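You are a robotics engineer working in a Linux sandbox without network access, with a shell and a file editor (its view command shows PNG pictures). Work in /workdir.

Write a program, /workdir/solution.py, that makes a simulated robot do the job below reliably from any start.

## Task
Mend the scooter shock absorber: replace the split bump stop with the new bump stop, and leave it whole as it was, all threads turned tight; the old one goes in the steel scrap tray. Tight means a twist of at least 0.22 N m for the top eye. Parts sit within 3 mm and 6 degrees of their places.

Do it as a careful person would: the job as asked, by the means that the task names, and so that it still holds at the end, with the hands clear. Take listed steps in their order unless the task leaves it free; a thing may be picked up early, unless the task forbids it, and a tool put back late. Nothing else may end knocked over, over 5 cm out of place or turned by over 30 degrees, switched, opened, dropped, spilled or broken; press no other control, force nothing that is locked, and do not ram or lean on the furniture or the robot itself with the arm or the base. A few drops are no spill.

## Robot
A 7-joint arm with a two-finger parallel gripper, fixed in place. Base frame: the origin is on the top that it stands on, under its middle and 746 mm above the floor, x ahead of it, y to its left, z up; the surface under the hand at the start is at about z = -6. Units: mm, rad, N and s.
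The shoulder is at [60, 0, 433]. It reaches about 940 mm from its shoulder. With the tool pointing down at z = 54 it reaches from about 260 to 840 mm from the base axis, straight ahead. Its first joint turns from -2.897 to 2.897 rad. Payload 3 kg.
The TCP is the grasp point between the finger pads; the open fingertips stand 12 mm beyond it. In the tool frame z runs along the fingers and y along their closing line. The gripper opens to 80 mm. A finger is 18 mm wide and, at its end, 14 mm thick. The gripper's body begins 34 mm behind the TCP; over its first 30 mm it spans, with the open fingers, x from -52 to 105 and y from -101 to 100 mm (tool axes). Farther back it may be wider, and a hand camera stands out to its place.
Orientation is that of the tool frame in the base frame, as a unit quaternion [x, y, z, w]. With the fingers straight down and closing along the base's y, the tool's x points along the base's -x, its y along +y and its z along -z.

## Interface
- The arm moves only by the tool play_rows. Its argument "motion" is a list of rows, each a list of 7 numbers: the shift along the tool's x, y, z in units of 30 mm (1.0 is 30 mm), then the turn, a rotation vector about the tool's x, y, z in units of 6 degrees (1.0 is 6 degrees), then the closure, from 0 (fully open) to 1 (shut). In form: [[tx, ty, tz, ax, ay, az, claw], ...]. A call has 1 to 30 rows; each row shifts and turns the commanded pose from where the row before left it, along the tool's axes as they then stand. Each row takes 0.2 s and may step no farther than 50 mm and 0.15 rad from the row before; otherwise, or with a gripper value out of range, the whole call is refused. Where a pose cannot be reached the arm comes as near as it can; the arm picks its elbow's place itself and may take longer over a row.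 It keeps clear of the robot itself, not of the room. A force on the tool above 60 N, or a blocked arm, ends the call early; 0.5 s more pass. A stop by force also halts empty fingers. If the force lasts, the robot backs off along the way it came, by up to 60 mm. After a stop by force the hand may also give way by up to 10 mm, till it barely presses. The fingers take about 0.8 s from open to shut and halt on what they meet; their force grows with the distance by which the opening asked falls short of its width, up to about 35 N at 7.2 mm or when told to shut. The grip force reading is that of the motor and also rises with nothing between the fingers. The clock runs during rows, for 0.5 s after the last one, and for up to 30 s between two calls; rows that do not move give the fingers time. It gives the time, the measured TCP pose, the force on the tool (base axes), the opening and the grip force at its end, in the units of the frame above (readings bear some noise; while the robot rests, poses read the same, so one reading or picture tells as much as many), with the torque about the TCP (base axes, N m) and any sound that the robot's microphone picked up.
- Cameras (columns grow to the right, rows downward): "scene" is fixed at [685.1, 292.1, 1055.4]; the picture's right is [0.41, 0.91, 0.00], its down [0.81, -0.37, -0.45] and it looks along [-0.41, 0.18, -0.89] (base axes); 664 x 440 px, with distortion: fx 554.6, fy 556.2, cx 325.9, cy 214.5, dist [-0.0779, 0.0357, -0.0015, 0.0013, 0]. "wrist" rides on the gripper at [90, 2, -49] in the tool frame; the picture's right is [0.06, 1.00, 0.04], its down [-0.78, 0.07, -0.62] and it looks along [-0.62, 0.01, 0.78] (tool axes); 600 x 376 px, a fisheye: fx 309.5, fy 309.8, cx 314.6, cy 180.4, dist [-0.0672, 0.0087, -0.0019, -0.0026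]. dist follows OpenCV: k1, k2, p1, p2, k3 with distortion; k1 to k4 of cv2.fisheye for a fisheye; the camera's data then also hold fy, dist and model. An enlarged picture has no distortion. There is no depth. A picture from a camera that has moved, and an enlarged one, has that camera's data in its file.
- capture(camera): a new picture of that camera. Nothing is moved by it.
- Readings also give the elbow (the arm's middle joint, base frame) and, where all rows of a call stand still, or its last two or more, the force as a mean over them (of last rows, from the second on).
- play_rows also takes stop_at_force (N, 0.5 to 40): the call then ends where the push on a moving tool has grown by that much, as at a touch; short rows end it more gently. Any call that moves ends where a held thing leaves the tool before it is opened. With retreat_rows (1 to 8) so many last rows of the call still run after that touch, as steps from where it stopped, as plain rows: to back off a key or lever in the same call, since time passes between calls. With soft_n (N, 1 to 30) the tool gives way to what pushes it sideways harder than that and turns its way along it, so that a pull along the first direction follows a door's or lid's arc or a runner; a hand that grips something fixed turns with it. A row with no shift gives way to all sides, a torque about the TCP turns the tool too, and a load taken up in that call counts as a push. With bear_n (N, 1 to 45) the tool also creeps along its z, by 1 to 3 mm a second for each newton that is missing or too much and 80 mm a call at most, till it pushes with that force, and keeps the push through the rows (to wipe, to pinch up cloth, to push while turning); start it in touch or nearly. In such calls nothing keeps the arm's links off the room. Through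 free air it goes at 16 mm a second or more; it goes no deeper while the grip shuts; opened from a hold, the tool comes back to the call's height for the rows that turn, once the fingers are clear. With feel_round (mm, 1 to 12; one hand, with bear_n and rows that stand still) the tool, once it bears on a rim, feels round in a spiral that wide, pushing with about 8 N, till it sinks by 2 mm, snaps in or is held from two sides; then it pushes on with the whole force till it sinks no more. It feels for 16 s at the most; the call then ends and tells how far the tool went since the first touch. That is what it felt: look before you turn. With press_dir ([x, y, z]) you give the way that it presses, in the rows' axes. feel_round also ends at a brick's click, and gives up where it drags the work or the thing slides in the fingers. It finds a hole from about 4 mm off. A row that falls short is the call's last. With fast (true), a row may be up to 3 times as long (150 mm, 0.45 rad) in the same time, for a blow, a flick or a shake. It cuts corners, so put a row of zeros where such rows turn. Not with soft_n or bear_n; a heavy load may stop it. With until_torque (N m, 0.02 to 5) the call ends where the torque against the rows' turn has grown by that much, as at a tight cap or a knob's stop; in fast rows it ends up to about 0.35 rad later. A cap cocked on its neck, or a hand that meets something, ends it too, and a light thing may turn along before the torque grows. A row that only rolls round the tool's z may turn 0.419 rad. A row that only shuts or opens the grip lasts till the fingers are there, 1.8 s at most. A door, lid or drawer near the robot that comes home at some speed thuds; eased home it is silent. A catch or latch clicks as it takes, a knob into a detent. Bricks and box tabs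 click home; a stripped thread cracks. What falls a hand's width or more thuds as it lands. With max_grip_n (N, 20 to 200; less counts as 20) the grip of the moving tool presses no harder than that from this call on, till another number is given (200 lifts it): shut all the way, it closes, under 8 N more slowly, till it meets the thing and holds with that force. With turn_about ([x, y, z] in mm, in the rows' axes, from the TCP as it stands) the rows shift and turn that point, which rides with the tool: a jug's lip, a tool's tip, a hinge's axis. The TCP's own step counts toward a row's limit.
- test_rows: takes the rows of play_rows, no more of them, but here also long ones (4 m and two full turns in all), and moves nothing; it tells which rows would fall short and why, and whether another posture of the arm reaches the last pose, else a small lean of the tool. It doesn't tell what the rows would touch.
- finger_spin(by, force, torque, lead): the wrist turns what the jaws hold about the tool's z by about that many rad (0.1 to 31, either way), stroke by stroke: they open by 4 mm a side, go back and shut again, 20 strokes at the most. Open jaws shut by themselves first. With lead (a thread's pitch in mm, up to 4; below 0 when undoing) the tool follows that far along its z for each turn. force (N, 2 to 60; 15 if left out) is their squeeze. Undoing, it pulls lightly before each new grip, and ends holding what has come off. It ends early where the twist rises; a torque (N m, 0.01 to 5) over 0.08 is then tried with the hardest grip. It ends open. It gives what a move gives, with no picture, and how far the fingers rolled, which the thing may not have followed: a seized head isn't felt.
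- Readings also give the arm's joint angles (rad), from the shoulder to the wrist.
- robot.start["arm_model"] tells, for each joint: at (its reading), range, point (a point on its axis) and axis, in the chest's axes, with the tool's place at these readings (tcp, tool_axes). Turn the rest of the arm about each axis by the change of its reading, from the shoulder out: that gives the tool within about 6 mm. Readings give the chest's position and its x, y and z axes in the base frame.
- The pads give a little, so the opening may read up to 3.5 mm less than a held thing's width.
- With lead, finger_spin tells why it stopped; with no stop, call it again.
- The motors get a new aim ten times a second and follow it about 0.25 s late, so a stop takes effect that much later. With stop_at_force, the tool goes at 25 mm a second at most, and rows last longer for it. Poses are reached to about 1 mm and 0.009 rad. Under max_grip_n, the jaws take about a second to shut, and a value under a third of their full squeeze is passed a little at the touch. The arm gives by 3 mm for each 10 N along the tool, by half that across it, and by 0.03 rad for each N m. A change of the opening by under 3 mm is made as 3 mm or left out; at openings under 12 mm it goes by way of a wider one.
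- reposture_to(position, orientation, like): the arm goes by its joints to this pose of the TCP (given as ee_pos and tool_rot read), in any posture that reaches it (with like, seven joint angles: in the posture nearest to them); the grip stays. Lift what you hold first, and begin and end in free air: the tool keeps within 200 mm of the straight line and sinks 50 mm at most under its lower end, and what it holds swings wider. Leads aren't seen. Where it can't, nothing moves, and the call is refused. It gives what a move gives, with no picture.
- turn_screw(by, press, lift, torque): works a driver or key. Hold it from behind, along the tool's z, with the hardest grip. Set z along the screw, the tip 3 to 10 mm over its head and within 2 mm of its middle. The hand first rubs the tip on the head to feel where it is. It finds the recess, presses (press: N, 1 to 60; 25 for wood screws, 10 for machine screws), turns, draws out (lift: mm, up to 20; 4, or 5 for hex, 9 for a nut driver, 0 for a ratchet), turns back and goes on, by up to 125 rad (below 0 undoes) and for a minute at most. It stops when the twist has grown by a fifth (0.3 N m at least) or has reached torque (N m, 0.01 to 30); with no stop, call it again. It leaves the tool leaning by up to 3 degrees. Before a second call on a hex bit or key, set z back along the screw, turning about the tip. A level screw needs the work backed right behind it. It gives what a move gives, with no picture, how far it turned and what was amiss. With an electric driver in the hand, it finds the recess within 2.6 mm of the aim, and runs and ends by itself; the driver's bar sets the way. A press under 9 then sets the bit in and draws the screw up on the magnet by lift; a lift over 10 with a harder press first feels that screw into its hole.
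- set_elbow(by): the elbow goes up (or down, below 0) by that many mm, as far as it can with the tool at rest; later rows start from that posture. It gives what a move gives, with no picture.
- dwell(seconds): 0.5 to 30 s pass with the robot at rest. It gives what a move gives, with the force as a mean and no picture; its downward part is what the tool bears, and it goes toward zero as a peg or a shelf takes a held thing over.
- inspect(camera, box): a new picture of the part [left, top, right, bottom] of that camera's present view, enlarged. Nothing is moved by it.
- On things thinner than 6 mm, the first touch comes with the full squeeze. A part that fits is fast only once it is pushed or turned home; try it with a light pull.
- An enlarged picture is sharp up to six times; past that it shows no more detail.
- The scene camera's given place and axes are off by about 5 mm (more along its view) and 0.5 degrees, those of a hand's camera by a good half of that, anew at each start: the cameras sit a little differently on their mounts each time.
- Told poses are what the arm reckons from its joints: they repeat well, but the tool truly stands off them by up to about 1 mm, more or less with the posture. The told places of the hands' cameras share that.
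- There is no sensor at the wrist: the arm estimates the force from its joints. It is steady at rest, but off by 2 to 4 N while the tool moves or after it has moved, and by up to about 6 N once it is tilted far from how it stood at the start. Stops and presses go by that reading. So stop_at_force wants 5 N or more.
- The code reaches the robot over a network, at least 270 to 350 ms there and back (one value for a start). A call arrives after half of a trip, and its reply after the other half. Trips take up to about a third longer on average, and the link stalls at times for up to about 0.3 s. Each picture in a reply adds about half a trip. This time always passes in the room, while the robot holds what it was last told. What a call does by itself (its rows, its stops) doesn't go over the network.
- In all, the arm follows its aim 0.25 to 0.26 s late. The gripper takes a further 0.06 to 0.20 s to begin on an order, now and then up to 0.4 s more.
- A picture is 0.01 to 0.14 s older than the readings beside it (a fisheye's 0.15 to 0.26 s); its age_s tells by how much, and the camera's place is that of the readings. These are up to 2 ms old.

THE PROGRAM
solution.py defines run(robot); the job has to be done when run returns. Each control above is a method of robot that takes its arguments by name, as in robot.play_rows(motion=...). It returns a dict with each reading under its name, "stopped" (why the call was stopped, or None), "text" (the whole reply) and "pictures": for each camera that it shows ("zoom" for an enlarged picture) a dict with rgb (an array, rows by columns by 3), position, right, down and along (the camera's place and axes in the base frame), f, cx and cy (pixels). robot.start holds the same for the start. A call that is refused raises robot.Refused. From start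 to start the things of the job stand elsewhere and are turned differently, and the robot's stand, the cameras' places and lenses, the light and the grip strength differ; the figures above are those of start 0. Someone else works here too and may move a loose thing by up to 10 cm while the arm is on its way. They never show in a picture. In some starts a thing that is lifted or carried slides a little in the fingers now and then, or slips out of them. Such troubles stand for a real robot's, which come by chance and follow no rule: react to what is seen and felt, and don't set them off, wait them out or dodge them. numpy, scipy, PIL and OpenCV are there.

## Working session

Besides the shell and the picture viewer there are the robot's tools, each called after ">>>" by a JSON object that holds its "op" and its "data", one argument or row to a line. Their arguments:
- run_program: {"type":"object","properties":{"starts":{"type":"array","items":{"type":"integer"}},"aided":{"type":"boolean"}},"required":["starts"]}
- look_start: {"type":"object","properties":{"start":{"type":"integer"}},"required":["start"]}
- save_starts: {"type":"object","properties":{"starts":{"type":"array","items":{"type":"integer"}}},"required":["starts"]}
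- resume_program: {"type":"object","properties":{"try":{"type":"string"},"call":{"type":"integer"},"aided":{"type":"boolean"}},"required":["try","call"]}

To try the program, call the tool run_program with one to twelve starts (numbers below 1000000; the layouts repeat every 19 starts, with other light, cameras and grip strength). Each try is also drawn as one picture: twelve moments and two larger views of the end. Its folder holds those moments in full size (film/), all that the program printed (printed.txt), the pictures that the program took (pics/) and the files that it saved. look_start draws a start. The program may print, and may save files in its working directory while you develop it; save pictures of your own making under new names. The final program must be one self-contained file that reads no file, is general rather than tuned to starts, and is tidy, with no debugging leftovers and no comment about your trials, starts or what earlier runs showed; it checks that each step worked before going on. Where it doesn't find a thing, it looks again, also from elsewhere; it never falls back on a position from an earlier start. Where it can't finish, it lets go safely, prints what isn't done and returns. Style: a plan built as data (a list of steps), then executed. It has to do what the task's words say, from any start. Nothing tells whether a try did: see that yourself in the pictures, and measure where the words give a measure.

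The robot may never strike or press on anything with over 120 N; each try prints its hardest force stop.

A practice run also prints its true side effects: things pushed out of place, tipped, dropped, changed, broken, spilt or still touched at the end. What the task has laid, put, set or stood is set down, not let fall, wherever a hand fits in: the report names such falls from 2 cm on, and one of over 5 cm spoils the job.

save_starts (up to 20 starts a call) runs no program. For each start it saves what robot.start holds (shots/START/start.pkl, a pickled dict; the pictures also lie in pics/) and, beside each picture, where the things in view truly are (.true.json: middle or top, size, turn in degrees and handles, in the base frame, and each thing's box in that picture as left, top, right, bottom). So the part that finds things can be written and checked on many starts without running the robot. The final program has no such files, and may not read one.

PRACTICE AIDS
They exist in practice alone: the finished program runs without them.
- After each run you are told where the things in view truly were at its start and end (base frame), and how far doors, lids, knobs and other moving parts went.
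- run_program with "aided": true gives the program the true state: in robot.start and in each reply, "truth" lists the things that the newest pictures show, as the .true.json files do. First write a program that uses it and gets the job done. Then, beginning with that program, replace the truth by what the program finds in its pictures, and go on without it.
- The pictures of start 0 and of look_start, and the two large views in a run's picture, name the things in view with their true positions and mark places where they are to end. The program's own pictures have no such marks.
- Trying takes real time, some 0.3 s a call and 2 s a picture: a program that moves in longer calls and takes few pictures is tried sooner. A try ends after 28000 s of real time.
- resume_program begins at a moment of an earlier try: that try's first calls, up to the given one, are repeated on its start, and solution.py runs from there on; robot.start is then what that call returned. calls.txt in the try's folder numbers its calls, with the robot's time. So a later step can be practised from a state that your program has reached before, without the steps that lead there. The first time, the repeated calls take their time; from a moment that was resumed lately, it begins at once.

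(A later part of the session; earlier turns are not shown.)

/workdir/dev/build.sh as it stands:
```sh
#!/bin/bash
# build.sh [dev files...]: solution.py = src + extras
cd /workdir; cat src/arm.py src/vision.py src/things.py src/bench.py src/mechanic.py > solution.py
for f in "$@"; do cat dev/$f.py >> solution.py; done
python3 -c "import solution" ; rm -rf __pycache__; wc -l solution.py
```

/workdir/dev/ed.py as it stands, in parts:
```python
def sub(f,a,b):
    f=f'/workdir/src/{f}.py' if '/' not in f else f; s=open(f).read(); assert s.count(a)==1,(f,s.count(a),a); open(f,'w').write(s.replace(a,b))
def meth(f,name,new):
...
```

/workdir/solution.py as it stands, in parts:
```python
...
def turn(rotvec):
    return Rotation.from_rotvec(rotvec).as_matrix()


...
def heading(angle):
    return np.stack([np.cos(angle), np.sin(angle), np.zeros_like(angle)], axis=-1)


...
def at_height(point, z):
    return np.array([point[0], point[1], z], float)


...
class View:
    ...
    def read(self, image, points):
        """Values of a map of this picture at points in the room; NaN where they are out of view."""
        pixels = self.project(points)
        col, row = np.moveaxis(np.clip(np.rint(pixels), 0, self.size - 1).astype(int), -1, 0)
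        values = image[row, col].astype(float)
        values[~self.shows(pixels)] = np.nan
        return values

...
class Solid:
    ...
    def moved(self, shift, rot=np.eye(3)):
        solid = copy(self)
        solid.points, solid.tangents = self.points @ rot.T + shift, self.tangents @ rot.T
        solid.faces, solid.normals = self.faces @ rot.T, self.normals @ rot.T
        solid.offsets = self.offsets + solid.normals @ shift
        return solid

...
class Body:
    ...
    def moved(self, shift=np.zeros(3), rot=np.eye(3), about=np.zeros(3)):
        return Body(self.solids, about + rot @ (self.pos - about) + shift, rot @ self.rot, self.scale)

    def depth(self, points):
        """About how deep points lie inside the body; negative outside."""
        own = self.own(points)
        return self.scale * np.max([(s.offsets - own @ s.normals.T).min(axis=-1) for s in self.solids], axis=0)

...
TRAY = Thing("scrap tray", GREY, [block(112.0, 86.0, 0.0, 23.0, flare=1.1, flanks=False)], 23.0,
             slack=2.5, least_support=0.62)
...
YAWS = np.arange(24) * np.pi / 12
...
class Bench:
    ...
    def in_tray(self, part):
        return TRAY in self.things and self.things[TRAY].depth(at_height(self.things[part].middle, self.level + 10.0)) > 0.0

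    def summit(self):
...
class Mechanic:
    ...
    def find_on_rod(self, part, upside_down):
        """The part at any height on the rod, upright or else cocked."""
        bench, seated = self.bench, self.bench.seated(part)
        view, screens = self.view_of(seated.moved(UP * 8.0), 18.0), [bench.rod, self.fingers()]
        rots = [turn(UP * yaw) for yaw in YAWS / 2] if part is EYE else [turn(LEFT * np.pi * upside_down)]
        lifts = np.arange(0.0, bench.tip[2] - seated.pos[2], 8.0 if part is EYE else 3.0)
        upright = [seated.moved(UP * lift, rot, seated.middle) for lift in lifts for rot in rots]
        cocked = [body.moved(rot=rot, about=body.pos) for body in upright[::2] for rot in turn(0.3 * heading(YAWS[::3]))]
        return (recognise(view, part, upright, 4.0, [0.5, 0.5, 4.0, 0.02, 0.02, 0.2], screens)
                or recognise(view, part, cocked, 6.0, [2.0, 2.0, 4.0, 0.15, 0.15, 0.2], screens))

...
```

```bash
cd /workdir && sed -n 320,610p src/mechanic.py
```

```text
        self.go(pos + UP * 10.0, rot)
        if not arm.sink(pos[2] - 16.0, 5, speed=1.0):
            raise Failed(f"the {self.part.name} found nothing to stand on")
        self.let_go()

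    def let_go(self):
        arm = self.arm
        body = self.bench.things[self.part] = self.load()
        arm.jaws(arm.width + 16.0)
        arm.move((at_height(arm.aim_pos, max(body.top + 24.0, arm.aim_pos[2])), arm.aim_rot), speed=10.0)

    def park(self, square=True):
        """Sets the held part down on a free spot of the table, upright where the grip allows it."""
        arm, bench = self.arm, self.bench
        leans = {True: None, False: np.clip(lean_for(arm.aim_rot[2]), -0.4, 0.8)}
        spots = islice(bench.parking_spots(arm.shoulder, 0.0 if square else 45.0), 5)
        place = self.choose([Option(0.3 * apart(spot, bench.tip) - 200.0 * upright,
                                    *self.pose_over(spot + UP * 4.0, yaw, leans[upright]),
                                    arm.width + 20.0, square=upright)
                             for spot, yaw, upright in product(spots, YAWS, {square, False})], bench.obstacles())
        spot = at_height(self.held.moved(place.pos, place.rot).middle, bench.level)
        self.go(place.pos + UP * 25.0, place.rot)
        if square:
            self.find_in_hand()
        self.set_down(*self.pose_over(spot, hand_yaw(place.rot), leans[place.square]))
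        self.check_table(self.part, place.rot)

    def put_on_rod(self):
        """Lowers the held part over the rod, to its seat or as far as the hand can follow it."""
        arm, bench, part = self.arm, self.bench, self.part
        seat = bench.seated(part).pos - UP * 2.0

        def lowest(yaw):
            pos, rot = self.pose_over(seat, yaw)
            while self.hand(pos, rot, FULL_OPENING).gap(bench.rod) < 2.5:
                pos = pos + UP * 0.5
            return pos, rot

        self.go_over_rod(bench.tip[2] + max(part.height, part.width) + 25.0)
        pos, rot = lowest(0.0)
        options = [Option(0.0, seat + spin @ (pos - seat), spin @ rot, arm.width + 16.0)
                   for spin in turn(np.outer(YAWS + arm.rest_yaw(seat), UP))]
        yaw = hand_yaw(self.choose(options, bench.obstacles(absorber=False)).rot)
        for _ in range(3):
            self.go(*self.pose_over(bench.tip + UP * 22.0, yaw))
            self.find_in_hand()
            self.go(*self.pose_over(bench.tip + UP * 20.0, yaw))
            arm.close_in(*self.pose_over(bench.tip + UP * 3.0, yaw))
            end = lowest(yaw)[0][2]
            for _ in range(6):
                start = arm.pos[2]
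                arm.sink(end, 15 if part.soft else 8, speed=1.0 if part is EYE else 3.0)
                if arm.pos[2] < end + (11.0 if part is EYE else 5.5):
                    return
                if arm.pos[2] > start - 3.0:
                    arm.play([arm.STILL] * 3, bear_n=8, feel_round=3, press_dir=(-arm.aim_rot[2]).tolist())
        raise Failed(f"the {part.name} does not go onto the rod")

    # Screwing

    def wind(self, angle, spin=0.4, torque=None):
        """Turns the held eye, stroke by stroke, clockwise if the angle is positive, or until it bears a torque."""
        arm, tip, way, done = self.arm, self.bench.tip, np.sign(angle), 0.0
        while abs(angle) - done > 0.01:
            twist = arm.twist(tip, hand_yaw(arm.aim_rot))
            stroke = min(way * (twist - arm.MID_TWIST) + np.pi / 2, abs(angle) - done, 29.9 * spin)
            if stroke < 0.01:
                arm.jaws(2.3 * EYE.width * self.bench.scale)
                arm.roll(-way * np.pi)
                self.shut_on(EYE)
                continue
            limit = {"until_torque": max(torque - arm.torque, 0.1)} if torque else {}
            if arm.roll(way * stroke, way * stroke * PITCH / (2 * np.pi), spin, **limit):
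                return
            done += stroke

    def comes_off(self):
        """Pulls lightly on the eye; if it follows, it stays lifted."""
        z = self.arm.pos[2]
        pull = UP * (z + 4.5 - self.arm.aim_pos[2])
        self.arm.shift(pull, rest=2)
        if self.arm.pos[2] > z + 2.5:
            return True
        self.arm.shift(-pull)
        return False

    def unscrew(self, turned=0.3):
        """Undoes the held eye by an angle, and on until it comes off."""
        arm, self.loosened = self.arm, True
        self.wind(-0.3, spin=0.06)
        self.wind(0.3 - turned)
        while turned < 20 * np.pi:
            stroke = wrap(arm.MID_TWIST + np.pi / 2 - arm.twist(self.bench.tip, hand_yaw(arm.aim_rot)), 1.6, np.pi)
            self.wind(-stroke)
            if self.comes_off():
                self.free_run = self.free_run or turned
                return
            turned += stroke
        raise Failed("the top eye does not come off")

    def screw_home(self):
        """Runs the held eye down its thread until it stalls and, at rest, bears well over the torque asked."""
        arm = self.arm
        gap = self.bench.things[EYE].pos[2] - self.bench.seated(EYE).pos[2]
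        arm.shift(-UP)
        self.wind(np.clip((gap - 1.0) / PITCH * 2 * np.pi, 0.0, max(self.free_run - 1.2, 0.0)))
        for _ in range(6):
            self.wind(5 * np.pi, spin=0.05, torque=TIGHTENING_TORQUE)
            borne = []
            for _ in range(8):
                arm.roll(0.02)
                borne.append(arm.torque)
                if sum(borne[-3:]) / 3 > TIGHTENING_TORQUE:
                    return
        raise Failed("the top eye does not get tight")

    # The steps

    def survey(self):
        """Finds the absorber, measures it and the camera's mount, and maps the table round it."""
        arm = self.arm
        middle = spot_absorber([View(picture) for picture in self.robot.start["pictures"].values()])
        if middle is None:
            ahead = arm.shoulder - heading(arm.rest_yaw(arm.pos)) * 400.0
            middle = spot_absorber([View(each) for picture in self.lookouts(ahead)
                                    for each in (picture, self.capture("scene"))])
        wide = [] if middle is None else list(self.lookouts(middle))
        middle = spot_absorber([View(picture) for picture in wide]) if wide else None
        if middle is None:
            raise Failed("the shock absorber was not found")
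        yaw, pictures, rough = arm.rest_yaw(middle), [], None
        for twist, z in ((-1.5, 350.0), (-1.5, 258.0), (0.0, 258.0), (1.55, 258.0), (3.1, 258.0), (1.55, 350.0)):
            arm.move((at_height(middle, z), hand_rot(yaw + twist)), rest=2)
            pictures.append(self.enlarge(at_height(middle, 130.0), 85.0))
            rough = rough or triangulate(
                [View(picture) for picture in wide + pictures],
                [Body(BASE_SOLIDS, middle, turn(UP * angle), size)
                 for angle in np.arange(0.0, np.pi, 0.06) for size in (0.9, 0.95, 1.0, 1.05, 1.1)],
                18.0, [Body([Solid(28.0, 45.0, 200.0)], middle)])
        base, eye, self.mount = measure_absorber(pictures, rough)

        crown = eye.place(UP * EYE.height)
        arm.opening = 0.0
        arm.move((crown + UP * (FINGERTIP + 16.0), hand_rot(wrap(bearing(eye.rot[:, 0]), yaw, np.pi))), speed=20.0)
        if not arm.sink(crown[2] + FINGERTIP - 14.0, 5, speed=1.1):
            raise Failed("the top of the absorber was not felt")
        error, self.posture = UP * (arm.pos[2] - FINGERTIP - crown[2]), arm.joints
        arm.shift(UP * 15.0)
        arm.opening = FULL_OPENING
        self.mount[:3] += error @ View(pictures[0]).axes
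        self.bench = Bench(base.moved(error), eye.moved(error), [View(picture, self.mount) for picture in wide])

    def find_spares(self):
        self.take_stock(TRAY, NEW_STOP)

    def locate(self, part):
        """Makes sure where a part is; tells whether that is on the rod."""
        bench = self.bench
        if part not in bench.things or bench.on_rod(bench.things[part]):
            if self.check_rod(part):
                return True
            self.take_stock(part)
        return False

    def remove(self, part):
        if self.locate(part) or self.bench.in_tray(part):
            square = self.take(part)
            if self.bench.on_thread(part):
                if self.loosened:   # where it fell back onto its thread, it binds until it is started
                    self.wind(np.pi, spin=0.1, torque=TIGHTENING_TORQUE)
                self.unscrew()
            self.lift()
            self.park(square)

    def scrap(self, part):
        arm, bench = self.arm, self.bench
        if not self.locate(part) and bench.in_tray(part):
            return
        self.take(part)
        self.lift()

        def into_tray():
            tray = bench.things[TRAY]
            options = [Option(30.0 * lean + 0.3 * abs(along),
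                              *self.pose_over(tray.place([along, 0.0, 6.0]), yaw, lean), arm.width + 16.0)
                       for along, lean, yaw in product((0.0, -25.0, 25.0), (0.0, 0.3, 0.6), YAWS[::2])]
            return self.choose(options, bench.obstacles(but=TRAY))

        place = self.approach(TRAY, into_tray)
        self.set_down(place.pos, place.rot)
        self.check_table(part, place.rot)
        if not bench.in_tray(part):
            raise Failed(f"the {part.name} is not in the tray")

    def fit(self, part):
        for _ in range(4):
            if self.locate(part) and (self.bench.is_seated(part) or self.bench.on_thread(part)):
                return
            square = self.take(part)
            self.lift()
            if square:
                self.put_on_rod()
                self.let_go()
            else:
                self.park(square)
        raise Failed(f"the {part.name} does not sit in its place")

    def tighten(self, part):
        """Screws the eye tight. Where it can't end in line with the lower mount, its thread is started anew."""
        arm, bench = self.arm, self.bench
        for tries_left in (3, 2, 1, 0):
            self.fit(part)
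            started_at = bearing(bench.things[part].rot[:, 0])
            self.take(part)
            self.screw_home()
            short = wrap(hand_yaw(arm.rot) - bearing(bench.base.rot[:, 0]), 0.0, np.pi)
            if -0.06 < short < 0.2:
                arm.roll(max(short, 0.0), spin=0.03)
                break
            if tries_left:
                self.unscrew(max(self.free_run, 0.3))
                yaw = wrap(started_at - short + 0.07, hand_yaw(arm.aim_rot) - 1.0, np.pi)
                arm.move((arm.aim_pos + UP * 4.0, hand_rot(yaw)))
                arm.sink(arm.pos[2] - 14.0, 6, speed=1.0)
                self.let_go()
        self.let_go()
        if not self.check_rod(part) or not bench.is_seated(part):
            raise Failed("the top eye is not screwed home")

    def withdraw(self):
        self.arm.shift(UP * 100.0)

    def recover(self):
        """Puts down what the fingers hold and takes the open hand clear."""
        arm = self.arm
        self.unlucky.append(self.chosen)
        with suppress(Failed, self.robot.Refused):
            if arm.holding and self.part not in self.bench.things:
                self.lift()
                self.unwind()
                self.park()
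        with suppress(Failed):
            if arm.holding:
                arm.sink(self.bench.level, 6, speed=4.0)
                self.let_go()
        arm.jaws(max(arm.width, 45.0))
        self.unwind()


PLAN = [
    ("survey the absorber and the table", Mechanic.survey),
    ("find the scrap tray and the new bump stop", Mechanic.find_spares),
    ("unscrew the top eye", Mechanic.remove, EYE),
    ("take off the top plate", Mechanic.remove, PLATE),
    ("take off the coil spring", Mechanic.remove, SPRING),
    ("take off the dust sleeve", Mechanic.remove, SLEEVE),
    ("take off the stop ring", Mechanic.remove, RING),
    ("put the split bump stop in the scrap tray", Mechanic.scrap, OLD_STOP),
    ("fit the new bump stop", Mechanic.fit, NEW_STOP),
    ("fit the stop ring", Mechanic.fit, RING),
    ("fit the dust sleeve", Mechanic.fit, SLEEVE),
    ("fit the coil spring", Mechanic.fit, SPRING),
    ("fit the top plate", Mechanic.fit, PLATE),
    ("screw the top eye on tight", Mechanic.tighten, EYE),
    ("take the hand clear", Mechanic.withdraw),
]
ATTEMPTS = 6


def run(robot):
    mechanic = Mechanic(robot)
    for done, (title, step, *parts) in enumerate(PLAN):
        for _ in range(ATTEMPTS):
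            try:
                step(mechanic, *parts)
                break
            except (Failed, robot.Refused) as trouble:
                print(f"{title}: {trouble}")
                mechanic.recover()
        else:
            print("Not done:", "; ".join(title for title, *_ in PLAN[done:]))
            return
    print("The shock absorber is mended.")
```

```bash
cd /workdir && ls runs | tail -15 && cat dev/show.sh && sed -n 220,240p runs/021_start55/calls.txt | cut -c1-260
```

```text
020_start47
020_start49
020_start50
021_start42
021_start45
021_start47
021_start51
021_start52
021_start53
021_start54
021_start55
021_start56
021_start57
021_start58
021_start59
#!/bin/bash
# show.sh RUN PATTERN LINES [nth]: log from nth match on, compact
f=/workdir/runs/$1/log.txt; n=$(grep -n -- "$2" $f | sed -n "${4:-1}p" | cut -d: -f1)
tail -n +$n $f | grep -v " pic \|every row" | sed 's/; the commanded.*//; s/ t=[0-9]*//; s/ g=[0-9]* */ /; s/stop_at_force/saf/; s/stopped in row/@/; s/^   //; s/ Tz=/ T/' | cut -c1-${W:-150} | head -$3
220 440.9 s play_rows
221 441.3 s inspect
222 443.9 s play_rows
223 445.3 s play_rows
224 446.8 s play_rows
225 448.3 s play_rows
226 451.1 s play_rows
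227 453.4 s play_rows
228 454.9 s play_rows
229 463.8 s play_rows
230 465.0 s play_rows
231 466.3 s play_rows
232 467.9 s play_rows
233 470.1 s play_rows
234 470.6 s inspect
235 471.4 s test_rows
236 475.4 s play_rows
237 475.8 s inspect
238 476.7 s test_rows
239 478.8 s play_rows
240 480.0 s play_rows
```

```bash
cd /workdir && grep -n -E "^ *\[?(22[2-9]|23[0-6])\b" runs/021_start55/printed.txt | cut -c1-420; head -5 runs/021_start55/printed.txt | cut -c1-300; cat dev/logger.py dev/hooks.py
```

```text
The shock absorber is mended.


import pickle as _pickle


class Logged:
    """dev only: wraps the robot, logs calls and keeps pictures with the poses."""
    SKIP = ('time', 'ee_pos', 'tool_rot', 'contact_force', 'ft_torque', 'width', 'grip_force', 'joint angles',
            'elbow', 'chest', 'joints allow', 'taken', 'mean force', 'stops so far')

    def __init__(self, robot):
        self._r = robot; self.start = robot.start; self.Refused = robot.Refused
        self.n = 0; self.last = robot.start; self.log = open('log.txt', 'w')
        self.truth = {t['name']: t for t in robot.start.get('truth', [])}

    def note(self, *a):
        print('   #', *a, file=self.log, flush=True)

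    def __getattr__(self, name):
        def call(**kw):
            r = getattr(self._r, name)(**kw)
            self.n += 1
            extra = ' | '.join(l for l in r['text'].split('\n') if not l.startswith(self.SKIP))
            extra = extra.replace("the force on the tool changed by as much as was asked; the commanded pose now lies on the row's line, as far along as the tool got", 'touch')
            ks = ' '.join(f'{k}={v}' if k != 'motion' else f'[{len(v)}]' for k, v in kw.items())
            if 'ee_pos' in r:
                self.last = r
                R = Rotation.from_quat(r['tool_rot']).as_matrix()
                print(f"{self.n} {'' if name == 'play_rows' else name}{ks} t={r['time']:.0f} p={r['ee_pos']} y={np.degrees(hand_yaw(R)):.1f} tl={np.degrees(np.arccos(min(1,-R[2,2]))):.1f} F={r['contact_force']} Tz={r['ft_torque'][2]} w={r['width']} g={r['grip_force']:.0f} {extra}".replace(', ', ','), file=self.log, flush=True)
            elif name not in ('capture', 'inspect'):
                print(self.n, name, ks, extra, file=self.log, flush=True)
            if r.get('pictures'):
                self.fresh = {t['name']: t for t in r.get('truth', [])}; self.truth.update(self.fresh)
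                for cam, pic in r['pictures'].items():
                    pic = dict(pic, rgb=cv2.imencode('.png', pic['rgb'])[1])
                    print(self.n, 'pic', kw.get('camera'), cam, file=self.log, flush=True)
                    _pickle.dump(dict(pic=pic, camera=kw.get('camera'), kind=cam, truth=r.get('truth'), pos=self.last['ee_pos'], quat=self.last['tool_rot'], width=self.last['width'], q=self.last['joint angles']), open(f'c{self.n:03d}.pkl', 'wb'))
            return r
        return call


# ---- dev hooks
import traceback as _tb
_TN = {'scrap tray': 'steel scrap tray'}
_L = [None]; _stat = {}
def _f(a, n=1): return str(np.round(np.asarray(a, float), n).tolist()).replace(', ', ',')
_recognise = recognise
def recognise(view, thing, guesses, radius, spread, screens, *a):
    b = _recognise(view, thing, guesses, radius, spread, screens, *a); slack = thing.slack; colour = thing.colour
    _stat['sup'] = None if b is None else (round(support(view, b, screens, 0.5 * slack), 2), round(float(tint(view, b, colour, screens)), 2))
    return b
def _tell(tag, thing, b):
    t = _L[0].fresh.get(_TN.get(thing.name, thing.name))
    ts = 'unseen' if t is None else f"true {_f(t['centre'],0)} yaw {t['yaw']:.0f} tilt {t['tilt']}".replace('.0', '')
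    if b is None: _L[0].note(tag, thing.name, 'NONE', ts); return
    c = b.place(UP * thing.height / 2)
    _L[0].note(tag, thing.name, 'err', _f(c - t['centre']) if t else _f(c), f"yaw {np.degrees(bearing(b.rot[:, 0])):.1f} tilt {np.degrees(np.arccos(np.clip(b.axis[2], -1, 1))):.1f}", _stat.get('sup'), ts)
    _pickle.dump(dict(n=_L[0].n, tag=tag, thing=thing.name, pos=b.pos, rot=b.rot, scale=b.scale), open('fits.pk', 'ab'))
def _wrap(name, after=None, before=None):
    fn = getattr(Mechanic, name)
    def call(self, *a, **k):
        if before: before(self, *a, **k)
        try: r = fn(self, *a, **k)
        except Failed as e:
            if not getattr(e, 'told', 0): _L[0].note('FAILED in', name, e); e.told = 1
            raise
        if after: after(self, r, *a, **k)
        return r
    setattr(Mechanic, name, call)
def _asked(m, tag, thing, extra):
    _pickle.dump(dict(n=_L[0].n + 1, tag=tag, thing=thing.name, extra=extra), open('asks.pk', 'ab'))
_wrap('find_on_table', lambda m, r, th, p: _tell('TABLE', th, r), lambda m, th, p: _asked(m, 'TABLE', th, p))
_wrap('find_on_rod', lambda m, r, th, u: _tell('ROD' + ('' if r is None else _f(r.pos - m.bench.seated(th).pos)), th, r), lambda m, th, u: _asked(m, 'ROD', th, u))
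def _h0(m): _stat['held'] = m.held; _asked(m, 'HAND', m.part, (m.held.pos, m.held.rot))
_wrap('find_in_hand', lambda m, r: _tell('HAND' + _f(m.held.pos - _stat['held'].pos) + _f(np.degrees(lean_for(m.held.axis) - lean_for(_stat['held'].axis))), m.part, m.held.moved(m.arm.pos, m.arm.rot)), _h0)
_wrap('choose', lambda m, r, o, ob: _L[0].note('CHOSE', _f(r.pos), 'twist', _f(m.arm.twist(r.pos, hand_yaw(r.rot)), 2), 'lean', _f(lean_for(r.rot[2]), 2), 'open', round(r.opening), 'room', round(min(m.hand(*r[1:4]).gap(b) for b in ob)), '' if r.square else 'ASKEW'))
for _n in ('take', 'lift', 'park', 'put_on_rod', 'unscrew', 'screw_home', 'take_stock', 'recover', 'let_go'):
    _wrap(_n, None, lambda m, *a, _n=_n, **k: _L[0].note('>', _n, *[getattr(x, 'name', x) for x in a]))
_wrap('screw_home', lambda m, r: _L[0].note('BORNE', m.arm.torque, 'yaw', round(np.degrees(hand_yaw(m.arm.rot)), 1)))
def _plain(b): return (b.pos, b.rot, b.scale)
def _step(title, fn):
    def call(m, *a):
        _L[0].note('STEP', title, 'call', _L[0].n, 'free_run', m.free_run)
        if m.bench:
            B = m.bench
            _pickle.dump(dict(title=title, mount=m.mount, base=_plain(B.base), leaflet=_plain(B.leaflet), free=np.packbits(B.free), table=np.packbits(B.table), things={t.name: _plain(b) for t, b in B.things.items()}, free_run=m.free_run, aim=(m.arm.aim_pos, m.arm.aim_rot, m.arm.opening)), open(f'state{_L[0].n:03d}.pk', 'wb'))
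        try: fn(m, *a)
        except Failed as e:
            _L[0].note('STEPFAIL', title, e); raise
        if fn.__name__ == 'survey':
            T = _L[0].truth; B = m.bench
            _L[0].note('SURVEY tip', _f(B.tip), 'level', _f(B.level), 'scale', _f(B.scale, 4), 'yaw', _f(np.degrees(bearing(B.base.rot[:, 0]))), 'tilt', _f(B.base.axis[:2], 4), 'mount', _f(m.mount, 3))
            if 'top plate' in T:
                tb = T['new bump stop']['foot_top_z'][0]; p = T['top plate']
                _L[0].note('SURVEY err xy', _f((B.tip - p['centre'])[:2]), 'level', _f(B.level - tb), 'plate', _f(B.seated(PLATE).place(UP * 5.75)[2] - np.mean(p['foot_top_z'])), 'yaw', p['yaw'], 'leaflet', _f(B.leaflet.own(np.array(T['leaflet']['centre'])), 0), round(np.degrees(bearing(B.leaflet.rot[:, 0]))) - T['leaflet']['yaw'])
    return call
PLAN = [(t, _step(t, f), *p) for t, f, *p in PLAN]
_run = run
def run(robot):
    _L[0] = Logged(robot)
    _pickle.dump({k: v for k, v in robot.start.items()}, open('start.pk', 'wb'))
    try: _run(_L[0])
    except Exception:
        _L[0].note('CRASH', _tb.format_exc()); print(_tb.format_exc()[-700:])
```

```bash
cd /workdir && W=330 dev/show.sh 021_start55 "^218 " 26
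```

```text
218 [29] p=[361.0,334.3,226.6] y=-132.4 tl=0.2 F=[0.2,0.9,0.8] T0.08 w=22.7 
# CHOSE [360.8,332.4,143.2] twist -0.0 lean -0.0 open 39 room 90 
220 [6] p=[360.6,334.8,221.7] y=-132.4 tl=0.2 F=[1.9,0.1,1.5] T0.14 w=22.7 
# HAND[0.4,-0.0,-0.1]-0.2 new bump stop err [-0.7,-0.5,0.2] yaw -7.8 tilt 0.2 (0.89, 0.84) true [361,335,209] yaw 163 tilt 0
222 [6] p=[360.7,335.5,219.6] y=-132.4 tl=0.2 F=[1.0,0.3,2.0] T0.18 w=22.7 
223 [3] saf=10 p=[360.8,335.2,212.4] y=-132.4 tl=0.2 F=[-1.7,0.7,3.9] T0.13 w=22.7 
224 [3] saf=10 p=[361.0,332.8,208.1] y=-132.4 tl=0.5 F=[-1.7,2.6,2.1] T0.07 w=22.7 
225 [3] saf=10 p=[361.3,332.6,203.1] y=-131.8 tl=0.2 F=[1.4,0.8,1.2] T0.19 w=22.7 
226 [21] saf=15 p=[361.5,333.1,182.0] y=-131.8 tl=0.2 F=[2.6,2.3,-0.4] T-0.02 w=24.3 @ 10: touch
227 [14] saf=15 p=[361.6,332.8,169.3] y=-131.8 tl=0.3 F=[1.1,1.8,2.3] T0.06 w=24.3 @ 7: touch
228 [10] saf=15 p=[361.6,332.8,169.0] y=-131.8 tl=0.2 F=[1.3,1.5,1.8] T0.09 w=24.3 @ 3: touch
229 [3] bear_n=8 feel_round=3 press_dir=[0.004367868386699647,-0.001400182340409554,0.9999894805522548] p=[361.0,332.7,140.6] y=-131.7 tl=0.8 F=[0.0,0.3,2.1] T0.04 w=24.0 the tool went since the first touch: [-0.6,0.0,-28.3] | @ 3: the force on the tool passed its limit at 60 N (the readings are from after the stop)
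230 [2] saf=15 p=[361.1,333.0,142.9] y=-131.7 tl=0.8 F=[1.1,0.8,0.6] T0.11 w=24.0 
# > let_go
231 [1] p=[361.2,333.1,142.9] y=-131.7 tl=0.8 F=[1.1,0.8,0.7] T0.1 w=40.0 
232 [4] p=[360.6,332.8,163.9] y=-131.7 tl=0.8 F=[0.6,0.4,-0.9] T-0.01 w=40.0 
233 [7] p=[360.9,332.6,219.9] y=-132.1 tl=0.3 F=[-0.8,0.8,-0.3] T0.04 w=40.0 
# ROD[-0.5,0.1,-0.5] new bump stop err [-0.8,-0.5,0.1] yaw 40.5 tilt 0.2 (0.77, 1.0) true [361,333,116] yaw 158 tilt 0
# STEP fit the stop ring call 234 free_run 20.77884892121695
# > take steel stop ring
# CHOSE [588.7,274.7,15.4] twist -0.26 lean 0.0 open 45 room 32 
236 [16] p=[588.1,274.9,52.2] y=-167.7 tl=0.2 F=[0.8,0.7,3.5] T0.06 w=45.1 
# TABLE steel stop ring err [-0.4,0.5,-0.0] yaw -0.7 tilt 0.0 (1.0, 1.0) true [589,274,3] yaw 8 tilt 0
# CHOSE [588.6,274.5,15.5] twist -0.26 lean 0.0 open 45 room 32 
239 [6] p=[588.6,275.2,31.7] y=-167.7 tl=0.2 F=[0.7,1.4,2.7] T0.1 w=45.1 
240 [2] saf=10 p=[588.6,275.2,28.6] y=-167.7 tl=0.2 F=[0.4,1.4,3.4] T0.13 w=45.1 
```

```bash
cd /workdir && cat dev/t26.py; python3 dev/t26.py 016 017 018 019 020 | cut -c1-400
```

```text
import re,sys,glob
from collections import defaultdict
D=defaultdict(list);N=defaultdict(int);FS=[]
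for f in sorted(sum([glob.glob(f'/workdir/runs/{p}_*/log.txt') for p in sys.argv[1:]],[])):
    if '015_start17' in f: continue
    L=open(f).read().split('\n'); step='';z0=None;ctx=''
    for i,l in enumerate(L):
        if '# STEP ' in l: step=l.split('STEP ')[1].split(' call')[0]
        if '# > ' in l: ctx=l.split()[2]
        if '> put_on_rod' in l: N[step]+=1
        m=re.search(r'limit at (\d+)',l)
        if m: FS.append(f"{f.split('/')[3]}:{l.split()[0]} {step}/{ctx}{'/feel' if 'feel_round' in l else ''} {m[1]}")
        z=re.search(r' p=\[.*?,.*?,(.*?)\]',l)
        if z and 'stop_at_force=10' in l: z0=float(z[1])
        if 'feel_round' in l: D[step].append(f"{z0-3-zl:.0f}>{z0-3-float(z[1]):.0f}")
        if z: zl=float(z[1])
for k in N: print(k,N[k],*D[k])
print(*FS,sep='\n')
fit the new bump stop 32 16>30 30>60 17>59 17>59 19>60 30>59 17>59 17>59 14>57 16>58
fit the stop ring 32 20>54 16>48
fit the dust sleeve 33 42>107
fit the coil spring 31 93>95 96>95 95>96 95>95 95>95 95>95 -1>34 40>50 50>72 28>106
fit the top plate 30
screw the top eye on tight 31 6>11
016_start23:300 fit the new bump stop/put_on_rod/feel 60
016_start28:108 unscrew the top eye/park 62
017_start31:165 survey the absorber and the table/screw_home 110
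019_start47:235 fit the new bump stop/put_on_rod/feel 60
```

```bash
cd /workdir && cp -r src dev/src_021 && cat dev/ed.py && awk 'length>120{print FILENAME": "FNR": "length}' src/*.py
python3 - <<'E'
import sys; sys.path.insert(0,'dev')
def sub(f,a,b):
    p=f'src/{f}.py'; s=open(p).read(); assert s.count(a)==1,(f,a,s.count(a)); open(p,'w').write(s.replace(a,b))
sub('bench','''        return TRAY in self.things and self.things[TRAY].depth(at_height(self.things[part].middle, self.level + 10.0)) > 0.0
''','''        spot = at_height(self.things[part].middle, self.level + 10.0)
        return TRAY in self.things and self.things[TRAY].depth(spot) > 0.0
''')
sub('mechanic','''        cocked = [body.moved(rot=rot, about=body.pos) for body in upright[::2] for rot in turn(0.3 * heading(YAWS[::3]))]
''','''        tilts = turn(0.3 * heading(YAWS[::3]))
        cocked = [body.moved(rot=tilt, about=body.pos) for body in upright[::2] for tilt in tilts]
''')
E
awk 'length>120{print FILENAME": "FNR": "length}' src/*.py; dev/build.sh; python3 -m pyflakes solution.py 2>&1 | head; grep -n -i -E "truth|pickle|open\(|start [0-9]|trial|debug" solution.py
```

```text
def sub(f,a,b):
    f=f'/workdir/src/{f}.py' if '/' not in f else f; s=open(f).read(); assert s.count(a)==1,(f,s.count(a),a); open(f,'w').write(s.replace(a,b))
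def meth(f,name,new):
    """replace a method or function (from its def to the next thing at the same or lower indent)"""
    import re
    f=f'/workdir/src/{f}.py'; s=open(f).read(); ms=list(re.finditer(rf'^( *)def {name}\(.*\n(?:(?:\1 +.*)?\n)*',s,re.M)); assert len(ms)==1,(name,len(ms))
    m=ms[0]; old=m[0]; tail=old[len(old.rstrip('\n')):]; open(f,'w').write(s[:m.start()]+new.strip('\n')+tail+s[m.end():] if new else s[:m.start()]+s[m.end():])
src/bench.py: 99: 124
src/mechanic.py: 93: 121
1399 solution.py
python3.13: No module named pyflakes
```

```bash
cd /workdir && awk 'length>120' solution.py | wc -l && wc -l solution.py && tail -18 solution.py
```

```text
0
1399 solution.py
]
ATTEMPTS = 6


def run(robot):
    mechanic = Mechanic(robot)
    for done, (title, step, *parts) in enumerate(PLAN):
        for _ in range(ATTEMPTS):
            try:
                step(mechanic, *parts)
                break
            except (Failed, robot.Refused) as trouble:
                print(f"{title}: {trouble}")
                mechanic.recover()
        else:
            print("Not done:", "; ".join(title for title, *_ in PLAN[done:]))
            return
    print("The shock absorber is mended.")
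```

>>> {"op": "run_program", "data": {
  "starts": [60,61,62,63,64,65,66,67,68,69,70,71],
  "aided": false
}}

```text
start 60: the program ran to its end; ended at 1104 s after 549 calls; force stops 0; side effects: none; picture: runs/022_start60/film.png
truly, at the start (base frame, mm): spring seat middle [175.0, 408.0, 56.0], turned 48.0 degrees; new bump stop middle [317.0, 335.0, -1.0], turned 29.0 degrees; dust sleeve middle [175.0, 408.0, 96.0], turned 48.0 degrees; coil spring middle [175.0, 408.0, 100.0], turned 48.0 degrees; top plate middle [175.0, 408.0, 144.0], turned 48.0 degrees; top eye middle [175.0, 408.0, 173.0], turned 48.0 degrees; scrap top [358.0, 527.0, -6.0], turned -50.0 degrees; leaflet middle [-2.0, 637.0, 125.0], turned 53.0 degrees
truly, at the end (base frame, mm): spring seat middle [175.0, 408.0, 56.0], turned 48.0 degrees; coil spring middle [175.0, 407.0, 100.0], turned 55.0 degrees; top plate middle [175.0, 408.0, 144.0], turned 43.0 degrees; top eye middle [175.0, 408.0, 173.0], turned -132.0 degrees; split bump stop middle [366.0, 537.0, 3.0], turned 29.0 degrees; scrap top [359.0, 527.0, -6.0], turned -50.0 degrees; leaflet middle [-2.0, 637.0, 125.0], turned 53.0 degrees; steel scrap tray middle [359.0, 527.0, 2.0], turned -50.0 degrees
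The shock absorber is mended.

start 61: the program ran to its end; ended at 1149 s after 570 calls; force stops 0; side effects: none; picture: runs/022_start61/film.png
truly, at the start (base frame, mm): spring seat middle [283.0, 281.0, 59.0], turned 40.0 degrees; new bump stop middle [335.0, 391.0, 1.0], turned -155.0 degrees; dust sleeve middle [283.0, 281.0, 99.0], turned 40.0 degrees; coil spring middle [283.0, 281.0, 103.0], turned 40.0 degrees; top plate middle [283.0, 281.0, 148.0], turned 40.0 degrees; top eye middle [283.0, 281.0, 177.0], turned 40.0 degrees; scrap top [508.0, 321.0, -4.0], turned 104.0 degrees
truly, at the end (base frame, mm): spring seat middle [283.0, 281.0, 59.0], turned 40.0 degrees; dust sleeve middle [283.0, 281.0, 99.0], turned 6.0 degrees; coil spring middle [284.0, 282.0, 103.0], turned 34.0 degrees; top plate middle [283.0, 281.0, 148.0], turned 43.0 degrees; top eye middle [283.0, 281.0, 177.0], turned 41.0 degrees; split bump stop middle [515.0, 326.0, 5.0], turned 15.0 degrees; scrap top [508.0, 321.0, -4.0], turned 104.0 degrees; leaflet middle [89.0, 494.0, 128.0], turned 26.0 degrees; steel scrap tray middle [508.0, 321.0, 4.0], turned 104.0 degrees
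unscrew the top eye: the part slipped out of the fingers
take off the dust sleeve: the part slipped out of the fingers
fit the dust sleeve: the part slipped out of the fingers
The shock absorber is mended.

start 62: the program ran to its end; ended at 855 s after 435 calls; force stops 0; side effects: none; picture: runs/022_start62/film.png
truly, at the start (base frame, mm): spring seat middle [303.0, 276.0, 55.0], turned 39.0 degrees; new bump stop middle [433.0, 443.0, -1.0], turned -39.0 degrees; coil spring middle [303.0, 276.0, 97.0], turned 39.0 degrees; top plate middle [303.0, 276.0, 140.0], turned 39.0 degrees; top eye middle [303.0, 276.0, 169.0], turned 39.0 degrees; scrap top [532.0, 337.0, -6.0], turned 9.0 degrees
truly, at the end (base frame, mm): spring seat middle [303.0, 276.0, 55.0], turned 39.0 degrees; coil spring middle [303.0, 277.0, 97.0], turned 8.0 degrees; top plate middle [303.0, 276.0, 140.0], turned 35.0 degrees; top eye middle [303.0, 276.0, 169.0], turned -139.0 degrees; split bump stop middle [535.0, 341.0, 3.0], turned 29.0 degrees; scrap top [532.0, 337.0, -6.0], turned 9.0 degrees; leaflet middle [58.0, 411.0, 131.0], turned 38.0 degrees; steel scrap tray middle [532.0, 337.0, 2.0], turned 9.0 degrees
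take off the top plate: the part slipped out of the fingers
take off the dust sleeve: the part slipped out of the fingers
The shock absorber is mended.

start 63: the program ran to its end; ended at 1144 s after 590 calls; force stops 0; side effects: none; picture: runs/022_start63/film.png
truly, at the start (base frame, mm): spring seat middle [277.0, 506.0, 60.0], turned 41.0 degrees; new bump stop middle [293.0, 442.0, 3.0], turned -140.0 degrees; dust sleeve middle [277.0, 506.0, 99.0], turned 41.0 degrees; coil spring middle [277.0, 506.0, 103.0], turned 41.0 degrees; top plate middle [277.0, 506.0, 148.0], turned 41.0 degrees; top eye middle [277.0, 506.0, 177.0], turned 41.0 degrees; scrap top [418.0, 668.0, -2.0], turned -105.0 degrees
truly, at the end (base frame, mm): spring seat middle [277.0, 506.0, 60.0], turned 41.0 degrees; coil spring middle [277.0, 507.0, 103.0], turned 5.0 degrees; top plate middle [277.0, 506.0, 148.0], turned 75.0 degrees; top eye middle [277.0, 506.0, 177.0], turned 42.0 degrees; split bump stop middle [422.0, 679.0, 7.0], turned 34.0 degrees; scrap top [418.0, 668.0, -2.0], turned -105.0 degrees; steel scrap tray middle [418.0, 668.0, 6.0], turned -105.0 degrees; leaflet middle [83.0, 755.0, 120.0], turned 52.0 degrees
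take off the stop ring: the part slipped out of the fingers
fit the dust sleeve: the part slipped out of the fingers
The shock absorber is mended.

start 64: the program ran to its end; ended at 1049 s after 540 calls; force stops 0; side effects: none; picture: runs/022_start64/film.png
truly, at the start (base frame, mm): spring seat middle [196.0, 340.0, 56.0], turned 43.0 degrees; new bump stop middle [445.0, 502.0, 4.0], turned -142.0 degrees; coil spring middle [196.0, 340.0, 97.0], turned 43.0 degrees; top plate middle [196.0, 340.0, 139.0], turned 43.0 degrees; top eye middle [196.0, 340.0, 167.0], turned 27.0 degrees; scrap top [294.0, 271.0, -1.0], turned 54.0 degrees; leaflet middle [119.0, 591.0, 123.0], turned 41.0 degrees
truly, at the end (base frame, mm): spring seat middle [197.0, 340.0, 56.0], turned 43.0 degrees; dust sleeve middle [197.0, 340.0, 93.0], turned 45.0 degrees; coil spring middle [196.0, 341.0, 97.0], turned 38.0 degrees; top plate middle [196.0, 340.0, 138.0], turned 58.0 degrees; top eye middle [196.0, 340.0, 166.0], turned 44.0 degrees; split bump stop middle [301.0, 276.0, 7.0], turned -22.0 degrees; scrap top [294.0, 271.0, -1.0], turned 54.0 degrees; steel scrap tray middle [294.0, 271.0, 7.0], turned 54.0 degrees; leaflet middle [119.0, 591.0, 123.0], turned 41.0 degrees
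take off the stop ring: the part slipped out of the fingers
The shock absorber is mended.

start 65: the program ran to its end; ended at 1009 s after 526 calls; force stops 0; side effects: none; picture: runs/022_start65/film.png
truly, at the start (base frame, mm): spring seat middle [262.0, 387.0, 58.0], turned 50.0 degrees; new bump stop middle [426.0, 481.0, 6.0], turned -125.0 degrees; dust sleeve middle [262.0, 387.0, 94.0], turned 50.0 degrees; coil spring middle [262.0, 387.0, 98.0], turned 50.0 degrees; top plate middle [262.0, 387.0, 138.0], turned 50.0 degrees; top eye middle [262.0, 387.0, 165.0], turned 50.0 degrees; scrap top [493.0, 593.0, 1.0], turned -64.0 degrees; leaflet middle [146.0, 604.0, 127.0], turned 59.0 degrees
truly, at the end (base frame, mm): spring seat middle [262.0, 387.0, 58.0], turned 50.0 degrees; dust sleeve middle [262.0, 388.0, 94.0], turned 53.0 degrees; coil spring middle [263.0, 388.0, 98.0], turned 44.0 degrees; top plate middle [262.0, 387.0, 138.0], turned 50.0 degrees; top eye middle [262.0, 387.0, 165.0], turned 51.0 degrees; split bump stop middle [499.0, 603.0, 10.0], turned 50.0 degrees; scrap top [493.0, 593.0, 1.0], turned -64.0 degrees; leaflet middle [146.0, 604.0, 127.0], turned 59.0 degrees; steel scrap tray middle [493.0, 593.0, 10.0], turned -64.0 degrees
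The shock absorber is mended.

start 66: the program ran to its end; ended at 1156 s after 588 calls; force stops 0; side effects: none; picture: runs/022_start66/film.png
truly, at the start (base frame, mm): spring seat middle [105.0, 429.0, 61.0], turned 50.0 degrees; new bump stop middle [100.0, 572.0, 4.0], turned -43.0 degrees; coil spring middle [105.0, 429.0, 104.0], turned 50.0 degrees; top plate middle [105.0, 429.0, 148.0], turned 50.0 degrees; top eye middle [105.0, 429.0, 177.0], turned 50.0 degrees; scrap top [328.0, 579.0, -1.0], turned -154.0 degrees
truly, at the end (base frame, mm): spring seat middle [105.0, 429.0, 61.0], turned 50.0 degrees; coil spring middle [104.0, 429.0, 104.0], turned 65.0 degrees; top plate middle [105.0, 430.0, 148.0], turned 44.0 degrees; top eye middle [105.0, 429.0, 177.0], turned 51.0 degrees; split bump stop middle [332.0, 585.0, 8.0], turned 27.0 degrees; scrap top [328.0, 579.0, -1.0], turned -154.0 degrees; leaflet middle [-61.0, 594.0, 139.0], turned 49.0 degrees; steel scrap tray middle [328.0, 579.0, 7.0], turned -154.0 degrees
The shock absorber is mended.

start 67: the program ran to its end; ended at 996 s after 514 calls; force stops 0; side effects: none; picture: runs/022_start67/film.png
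truly, at the start (base frame, mm): spring seat middle [146.0, 421.0, 57.0], turned 51.0 degrees; new bump stop middle [99.0, 514.0, 3.0], turned -153.0 degrees; coil spring middle [146.0, 421.0, 99.0], turned 51.0 degrees; top plate middle [146.0, 421.0, 141.0], turned 51.0 degrees; top eye middle [146.0, 421.0, 169.0], turned 51.0 degrees; scrap top [228.0, 568.0, -2.0], turned -173.0 degrees; leaflet middle [-89.0, 622.0, 130.0], turned 39.0 degrees
truly, at the end (base frame, mm): spring seat middle [146.0, 421.0, 57.0], turned 51.0 degrees; coil spring middle [146.0, 421.0, 99.0], turned 45.0 degrees; top plate middle [146.0, 422.0, 141.0], turned 63.0 degrees; top eye middle [146.0, 421.0, 169.0], turned 52.0 degrees; split bump stop middle [230.0, 575.0, 7.0], turned 38.0 degrees; scrap top [228.0, 568.0, -2.0], turned -173.0 degrees; steel scrap tray middle [228.0, 568.0, 6.0], turned -173.0 degrees; leaflet middle [-89.0, 622.0, 130.0], turned 39.0 degrees
The shock absorber is mended.

start 68: the program ran to its end; ended at 1143 s after 612 calls; force stops 0; side effects: none; picture: runs/022_start68/film.png
truly, at the start (base frame, mm): spring seat middle [308.0, 398.0, 54.0], turned 42.0 degrees; new bump stop middle [455.0, 569.0, 1.0], turned -102.0 degrees; dust sleeve middle [308.0, 398.0, 91.0], turned 42.0 degrees; coil spring middle [308.0, 398.0, 95.0], turned 42.0 degrees; top plate middle [308.0, 398.0, 136.0], turned 42.0 degrees; top eye middle [308.0, 398.0, 163.0], turned 42.0 degrees; scrap top [522.0, 509.0, -4.0], turned -45.0 degrees
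truly, at the end (base frame, mm): spring seat middle [308.0, 398.0, 54.0], turned 42.0 degrees; coil spring middle [308.0, 399.0, 95.0], turned 48.0 degrees; top plate middle [308.0, 399.0, 136.0], turned 44.0 degrees; top eye middle [308.0, 398.0, 163.0], turned 43.0 degrees; split bump stop middle [527.0, 509.0, 5.0], turned -17.0 degrees; scrap top [522.0, 509.0, -4.0], turned -45.0 degrees; leaflet middle [178.0, 672.0, 128.0], turned 52.0 degrees; steel scrap tray middle [522.0, 509.0, 5.0], turned -45.0 degrees
The shock absorber is mended.

start 69: the program ran to its end; ended at 1086 s after 564 calls; force stops 0; side effects: none; picture: runs/022_start69/film.png
truly, at the start (base frame, mm): spring seat middle [299.0, 352.0, 54.0], turned 41.0 degrees; new bump stop middle [434.0, 483.0, 1.0], turned -74.0 degrees; dust sleeve middle [299.0, 352.0, 92.0], turned 41.0 degrees; coil spring middle [299.0, 352.0, 95.0], turned 41.0 degrees; top plate middle [299.0, 352.0, 137.0], turned 41.0 degrees; top eye middle [299.0, 352.0, 165.0], turned 41.0 degrees; scrap top [473.0, 409.0, -4.0], turned 41.0 degrees
truly, at the end (base frame, mm): spring seat middle [299.0, 352.0, 54.0], turned 41.0 degrees; dust sleeve middle [300.0, 352.0, 92.0], turned 39.0 degrees; coil spring middle [300.0, 352.0, 95.0], turned 45.0 degrees; top plate middle [299.0, 352.0, 137.0], turned 35.0 degrees; top eye middle [299.0, 352.0, 165.0], turned 42.0 degrees; split bump stop middle [475.0, 416.0, 4.0], turned 45.0 degrees; scrap top [473.0, 409.0, -4.0], turned 41.0 degrees; leaflet middle [46.0, 467.0, 115.0], turned 51.0 degrees; steel scrap tray middle [473.0, 409.0, 4.0], turned 41.0 degrees
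The shock absorber is mended.

start 70: the program ran to its end; ended at 1051 s after 535 calls; force stops 0; side effects: none; picture: runs/022_start70/film.png
truly, at the start (base frame, mm): spring seat middle [320.0, 455.0, 55.0], turned 43.0 degrees; new bump stop middle [223.0, 361.0, 2.0], turned -1.0 degrees; coil spring middle [320.0, 455.0, 95.0], turned 43.0 degrees; top plate middle [320.0, 455.0, 137.0], turned 43.0 degrees; top eye middle [320.0, 455.0, 165.0], turned 170.0 degrees; scrap top [438.0, 600.0, -2.0], turned -104.0 degrees
truly, at the end (base frame, mm): spring seat middle [320.0, 455.0, 55.0], turned 43.0 degrees; coil spring middle [320.0, 454.0, 95.0], turned 41.0 degrees; top plate middle [320.0, 454.0, 136.0], turned 43.0 degrees; top eye middle [320.0, 455.0, 164.0], turned 44.0 degrees; split bump stop middle [444.0, 608.0, 6.0], turned 43.0 degrees; scrap top [438.0, 600.0, -2.0], turned -104.0 degrees; steel scrap tray middle [438.0, 600.0, 6.0], turned -104.0 degrees; leaflet middle [135.0, 682.0, 128.0], turned 51.0 degrees
The shock absorber is mended.

start 71: the program ran to its end; ended at 1068 s after 553 calls; force stops 0; side effects: none; picture: runs/022_start71/film.png
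truly, at the start (base frame, mm): spring seat middle [240.0, 497.0, 61.0], turned 49.0 degrees; new bump stop middle [482.0, 552.0, 1.0], turned -89.0 degrees; dust sleeve middle [240.0, 497.0, 103.0], turned 49.0 degrees; coil spring middle [240.0, 497.0, 107.0], turned 49.0 degrees; top plate middle [240.0, 497.0, 154.0], turned 49.0 degrees; top eye middle [240.0, 497.0, 185.0], turned 49.0 degrees; scrap top [366.0, 648.0, -5.0], turned -180.0 degrees; fork oil bottle cap middle [-368.0, 355.0, 154.0], turned 8.0 degrees; fork oil bottle middle [-368.0, 355.0, 76.0], turned 8.0 degrees
truly, at the end (base frame, mm): spring seat middle [240.0, 497.0, 61.0], turned 49.0 degrees; dust sleeve middle [239.0, 498.0, 103.0], turned 45.0 degrees; coil spring middle [239.0, 498.0, 107.0], turned 50.0 degrees; top plate middle [240.0, 498.0, 154.0], turned 54.0 degrees; top eye middle [240.0, 497.0, 185.0], turned 50.0 degrees; split bump stop middle [371.0, 657.0, 5.0], turned 42.0 degrees; scrap top [367.0, 648.0, -5.0], turned -180.0 degrees; leaflet middle [130.0, 704.0, 123.0], turned 47.0 degrees; steel scrap tray middle [367.0, 648.0, 3.0], turned -180.0 degrees
The shock absorber is mended.
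```

View /workdir/runs/022_start61/film.png

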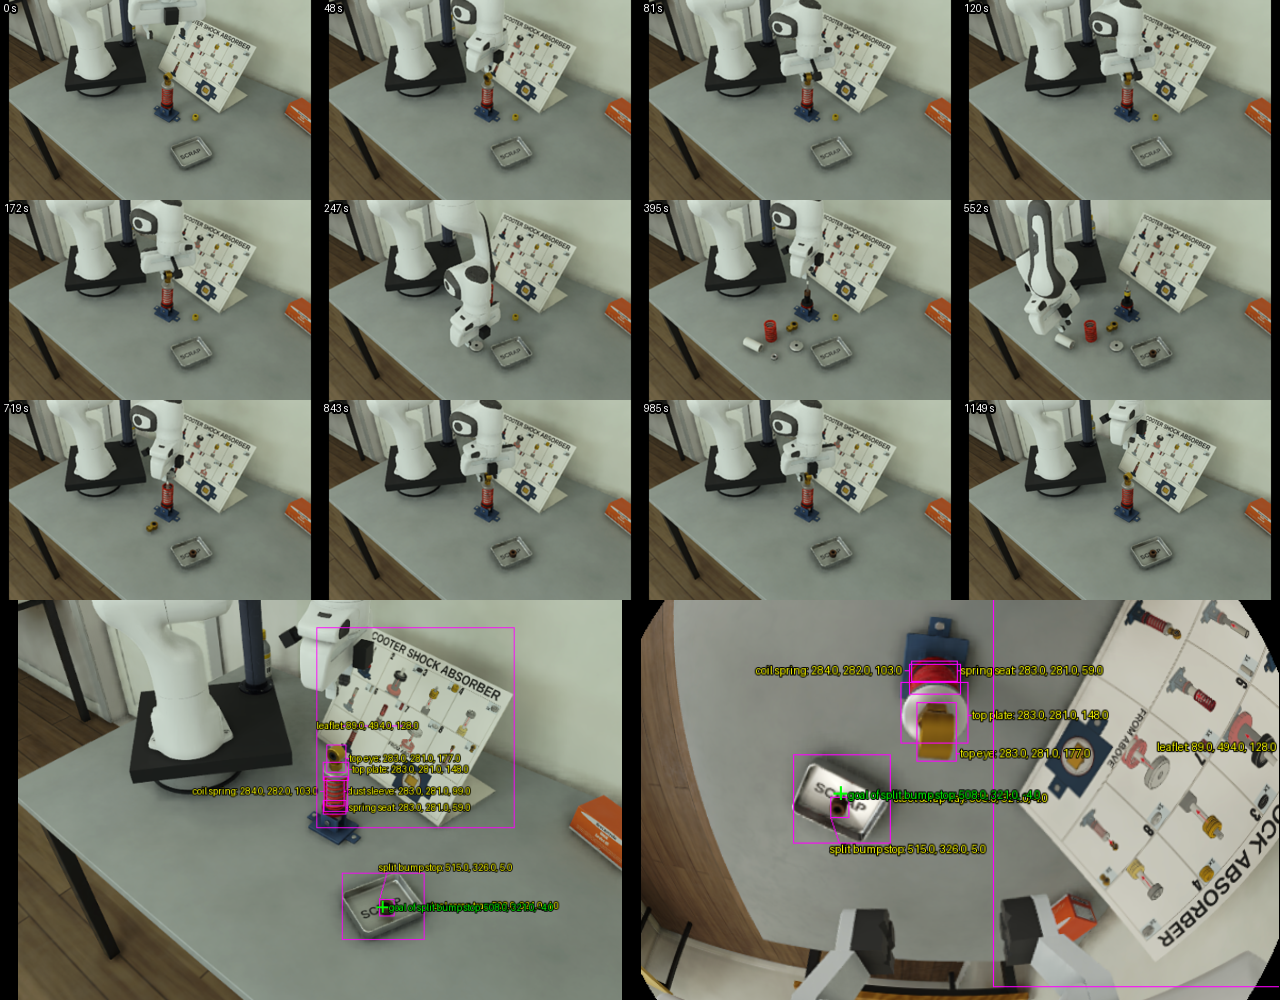

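```bash
cd /workdir && cp solution.py dev/solution_022.py && ls runs/022_start61 runs/022_start61/film | head -40; ls runs/022_start61/pics | wc -l; ls runs/022_start61/pics | head -12; tail -3 runs/022_start61/calls.txt; cat runs/022_start61/pics/$(ls runs/022_start61/pics | grep json | tail -1) | head -c 600
```

```text
runs/022_start61:
calls.txt
film
film.png
pics
printed.txt
solution.py

runs/022_start61/film:
00_0s.png
01_48s.png
02_81s.png
03_120s.png
04_172s.png
05_247s.png
06_395s.png
07_552s.png
08_719s.png
09_843s.png
10_985s.png
11_1149s.png
160
000_scene.json
000_scene.png
000_wrist.json
000_wrist.png
002_wrist.json
002_wrist.png
005_wrist.json
005_wrist.png
007_wrist.json
007_wrist.png
010_zoom.json
010_zoom.png
568 1146.3 s play_rows
569 1146.7 s inspect
570 1148.8 s play_rows
{"position": [224.4, 217.0, 283.8], "right": [-0.7462, 0.6638, 0.0507], "down": [0.5515, 0.5736, 0.6057], "along": [0.373, 0.4799, -0.7941], "f": 776.4, "cx": 344.1, "cy": 234.2, "age_s": 0.161}
```

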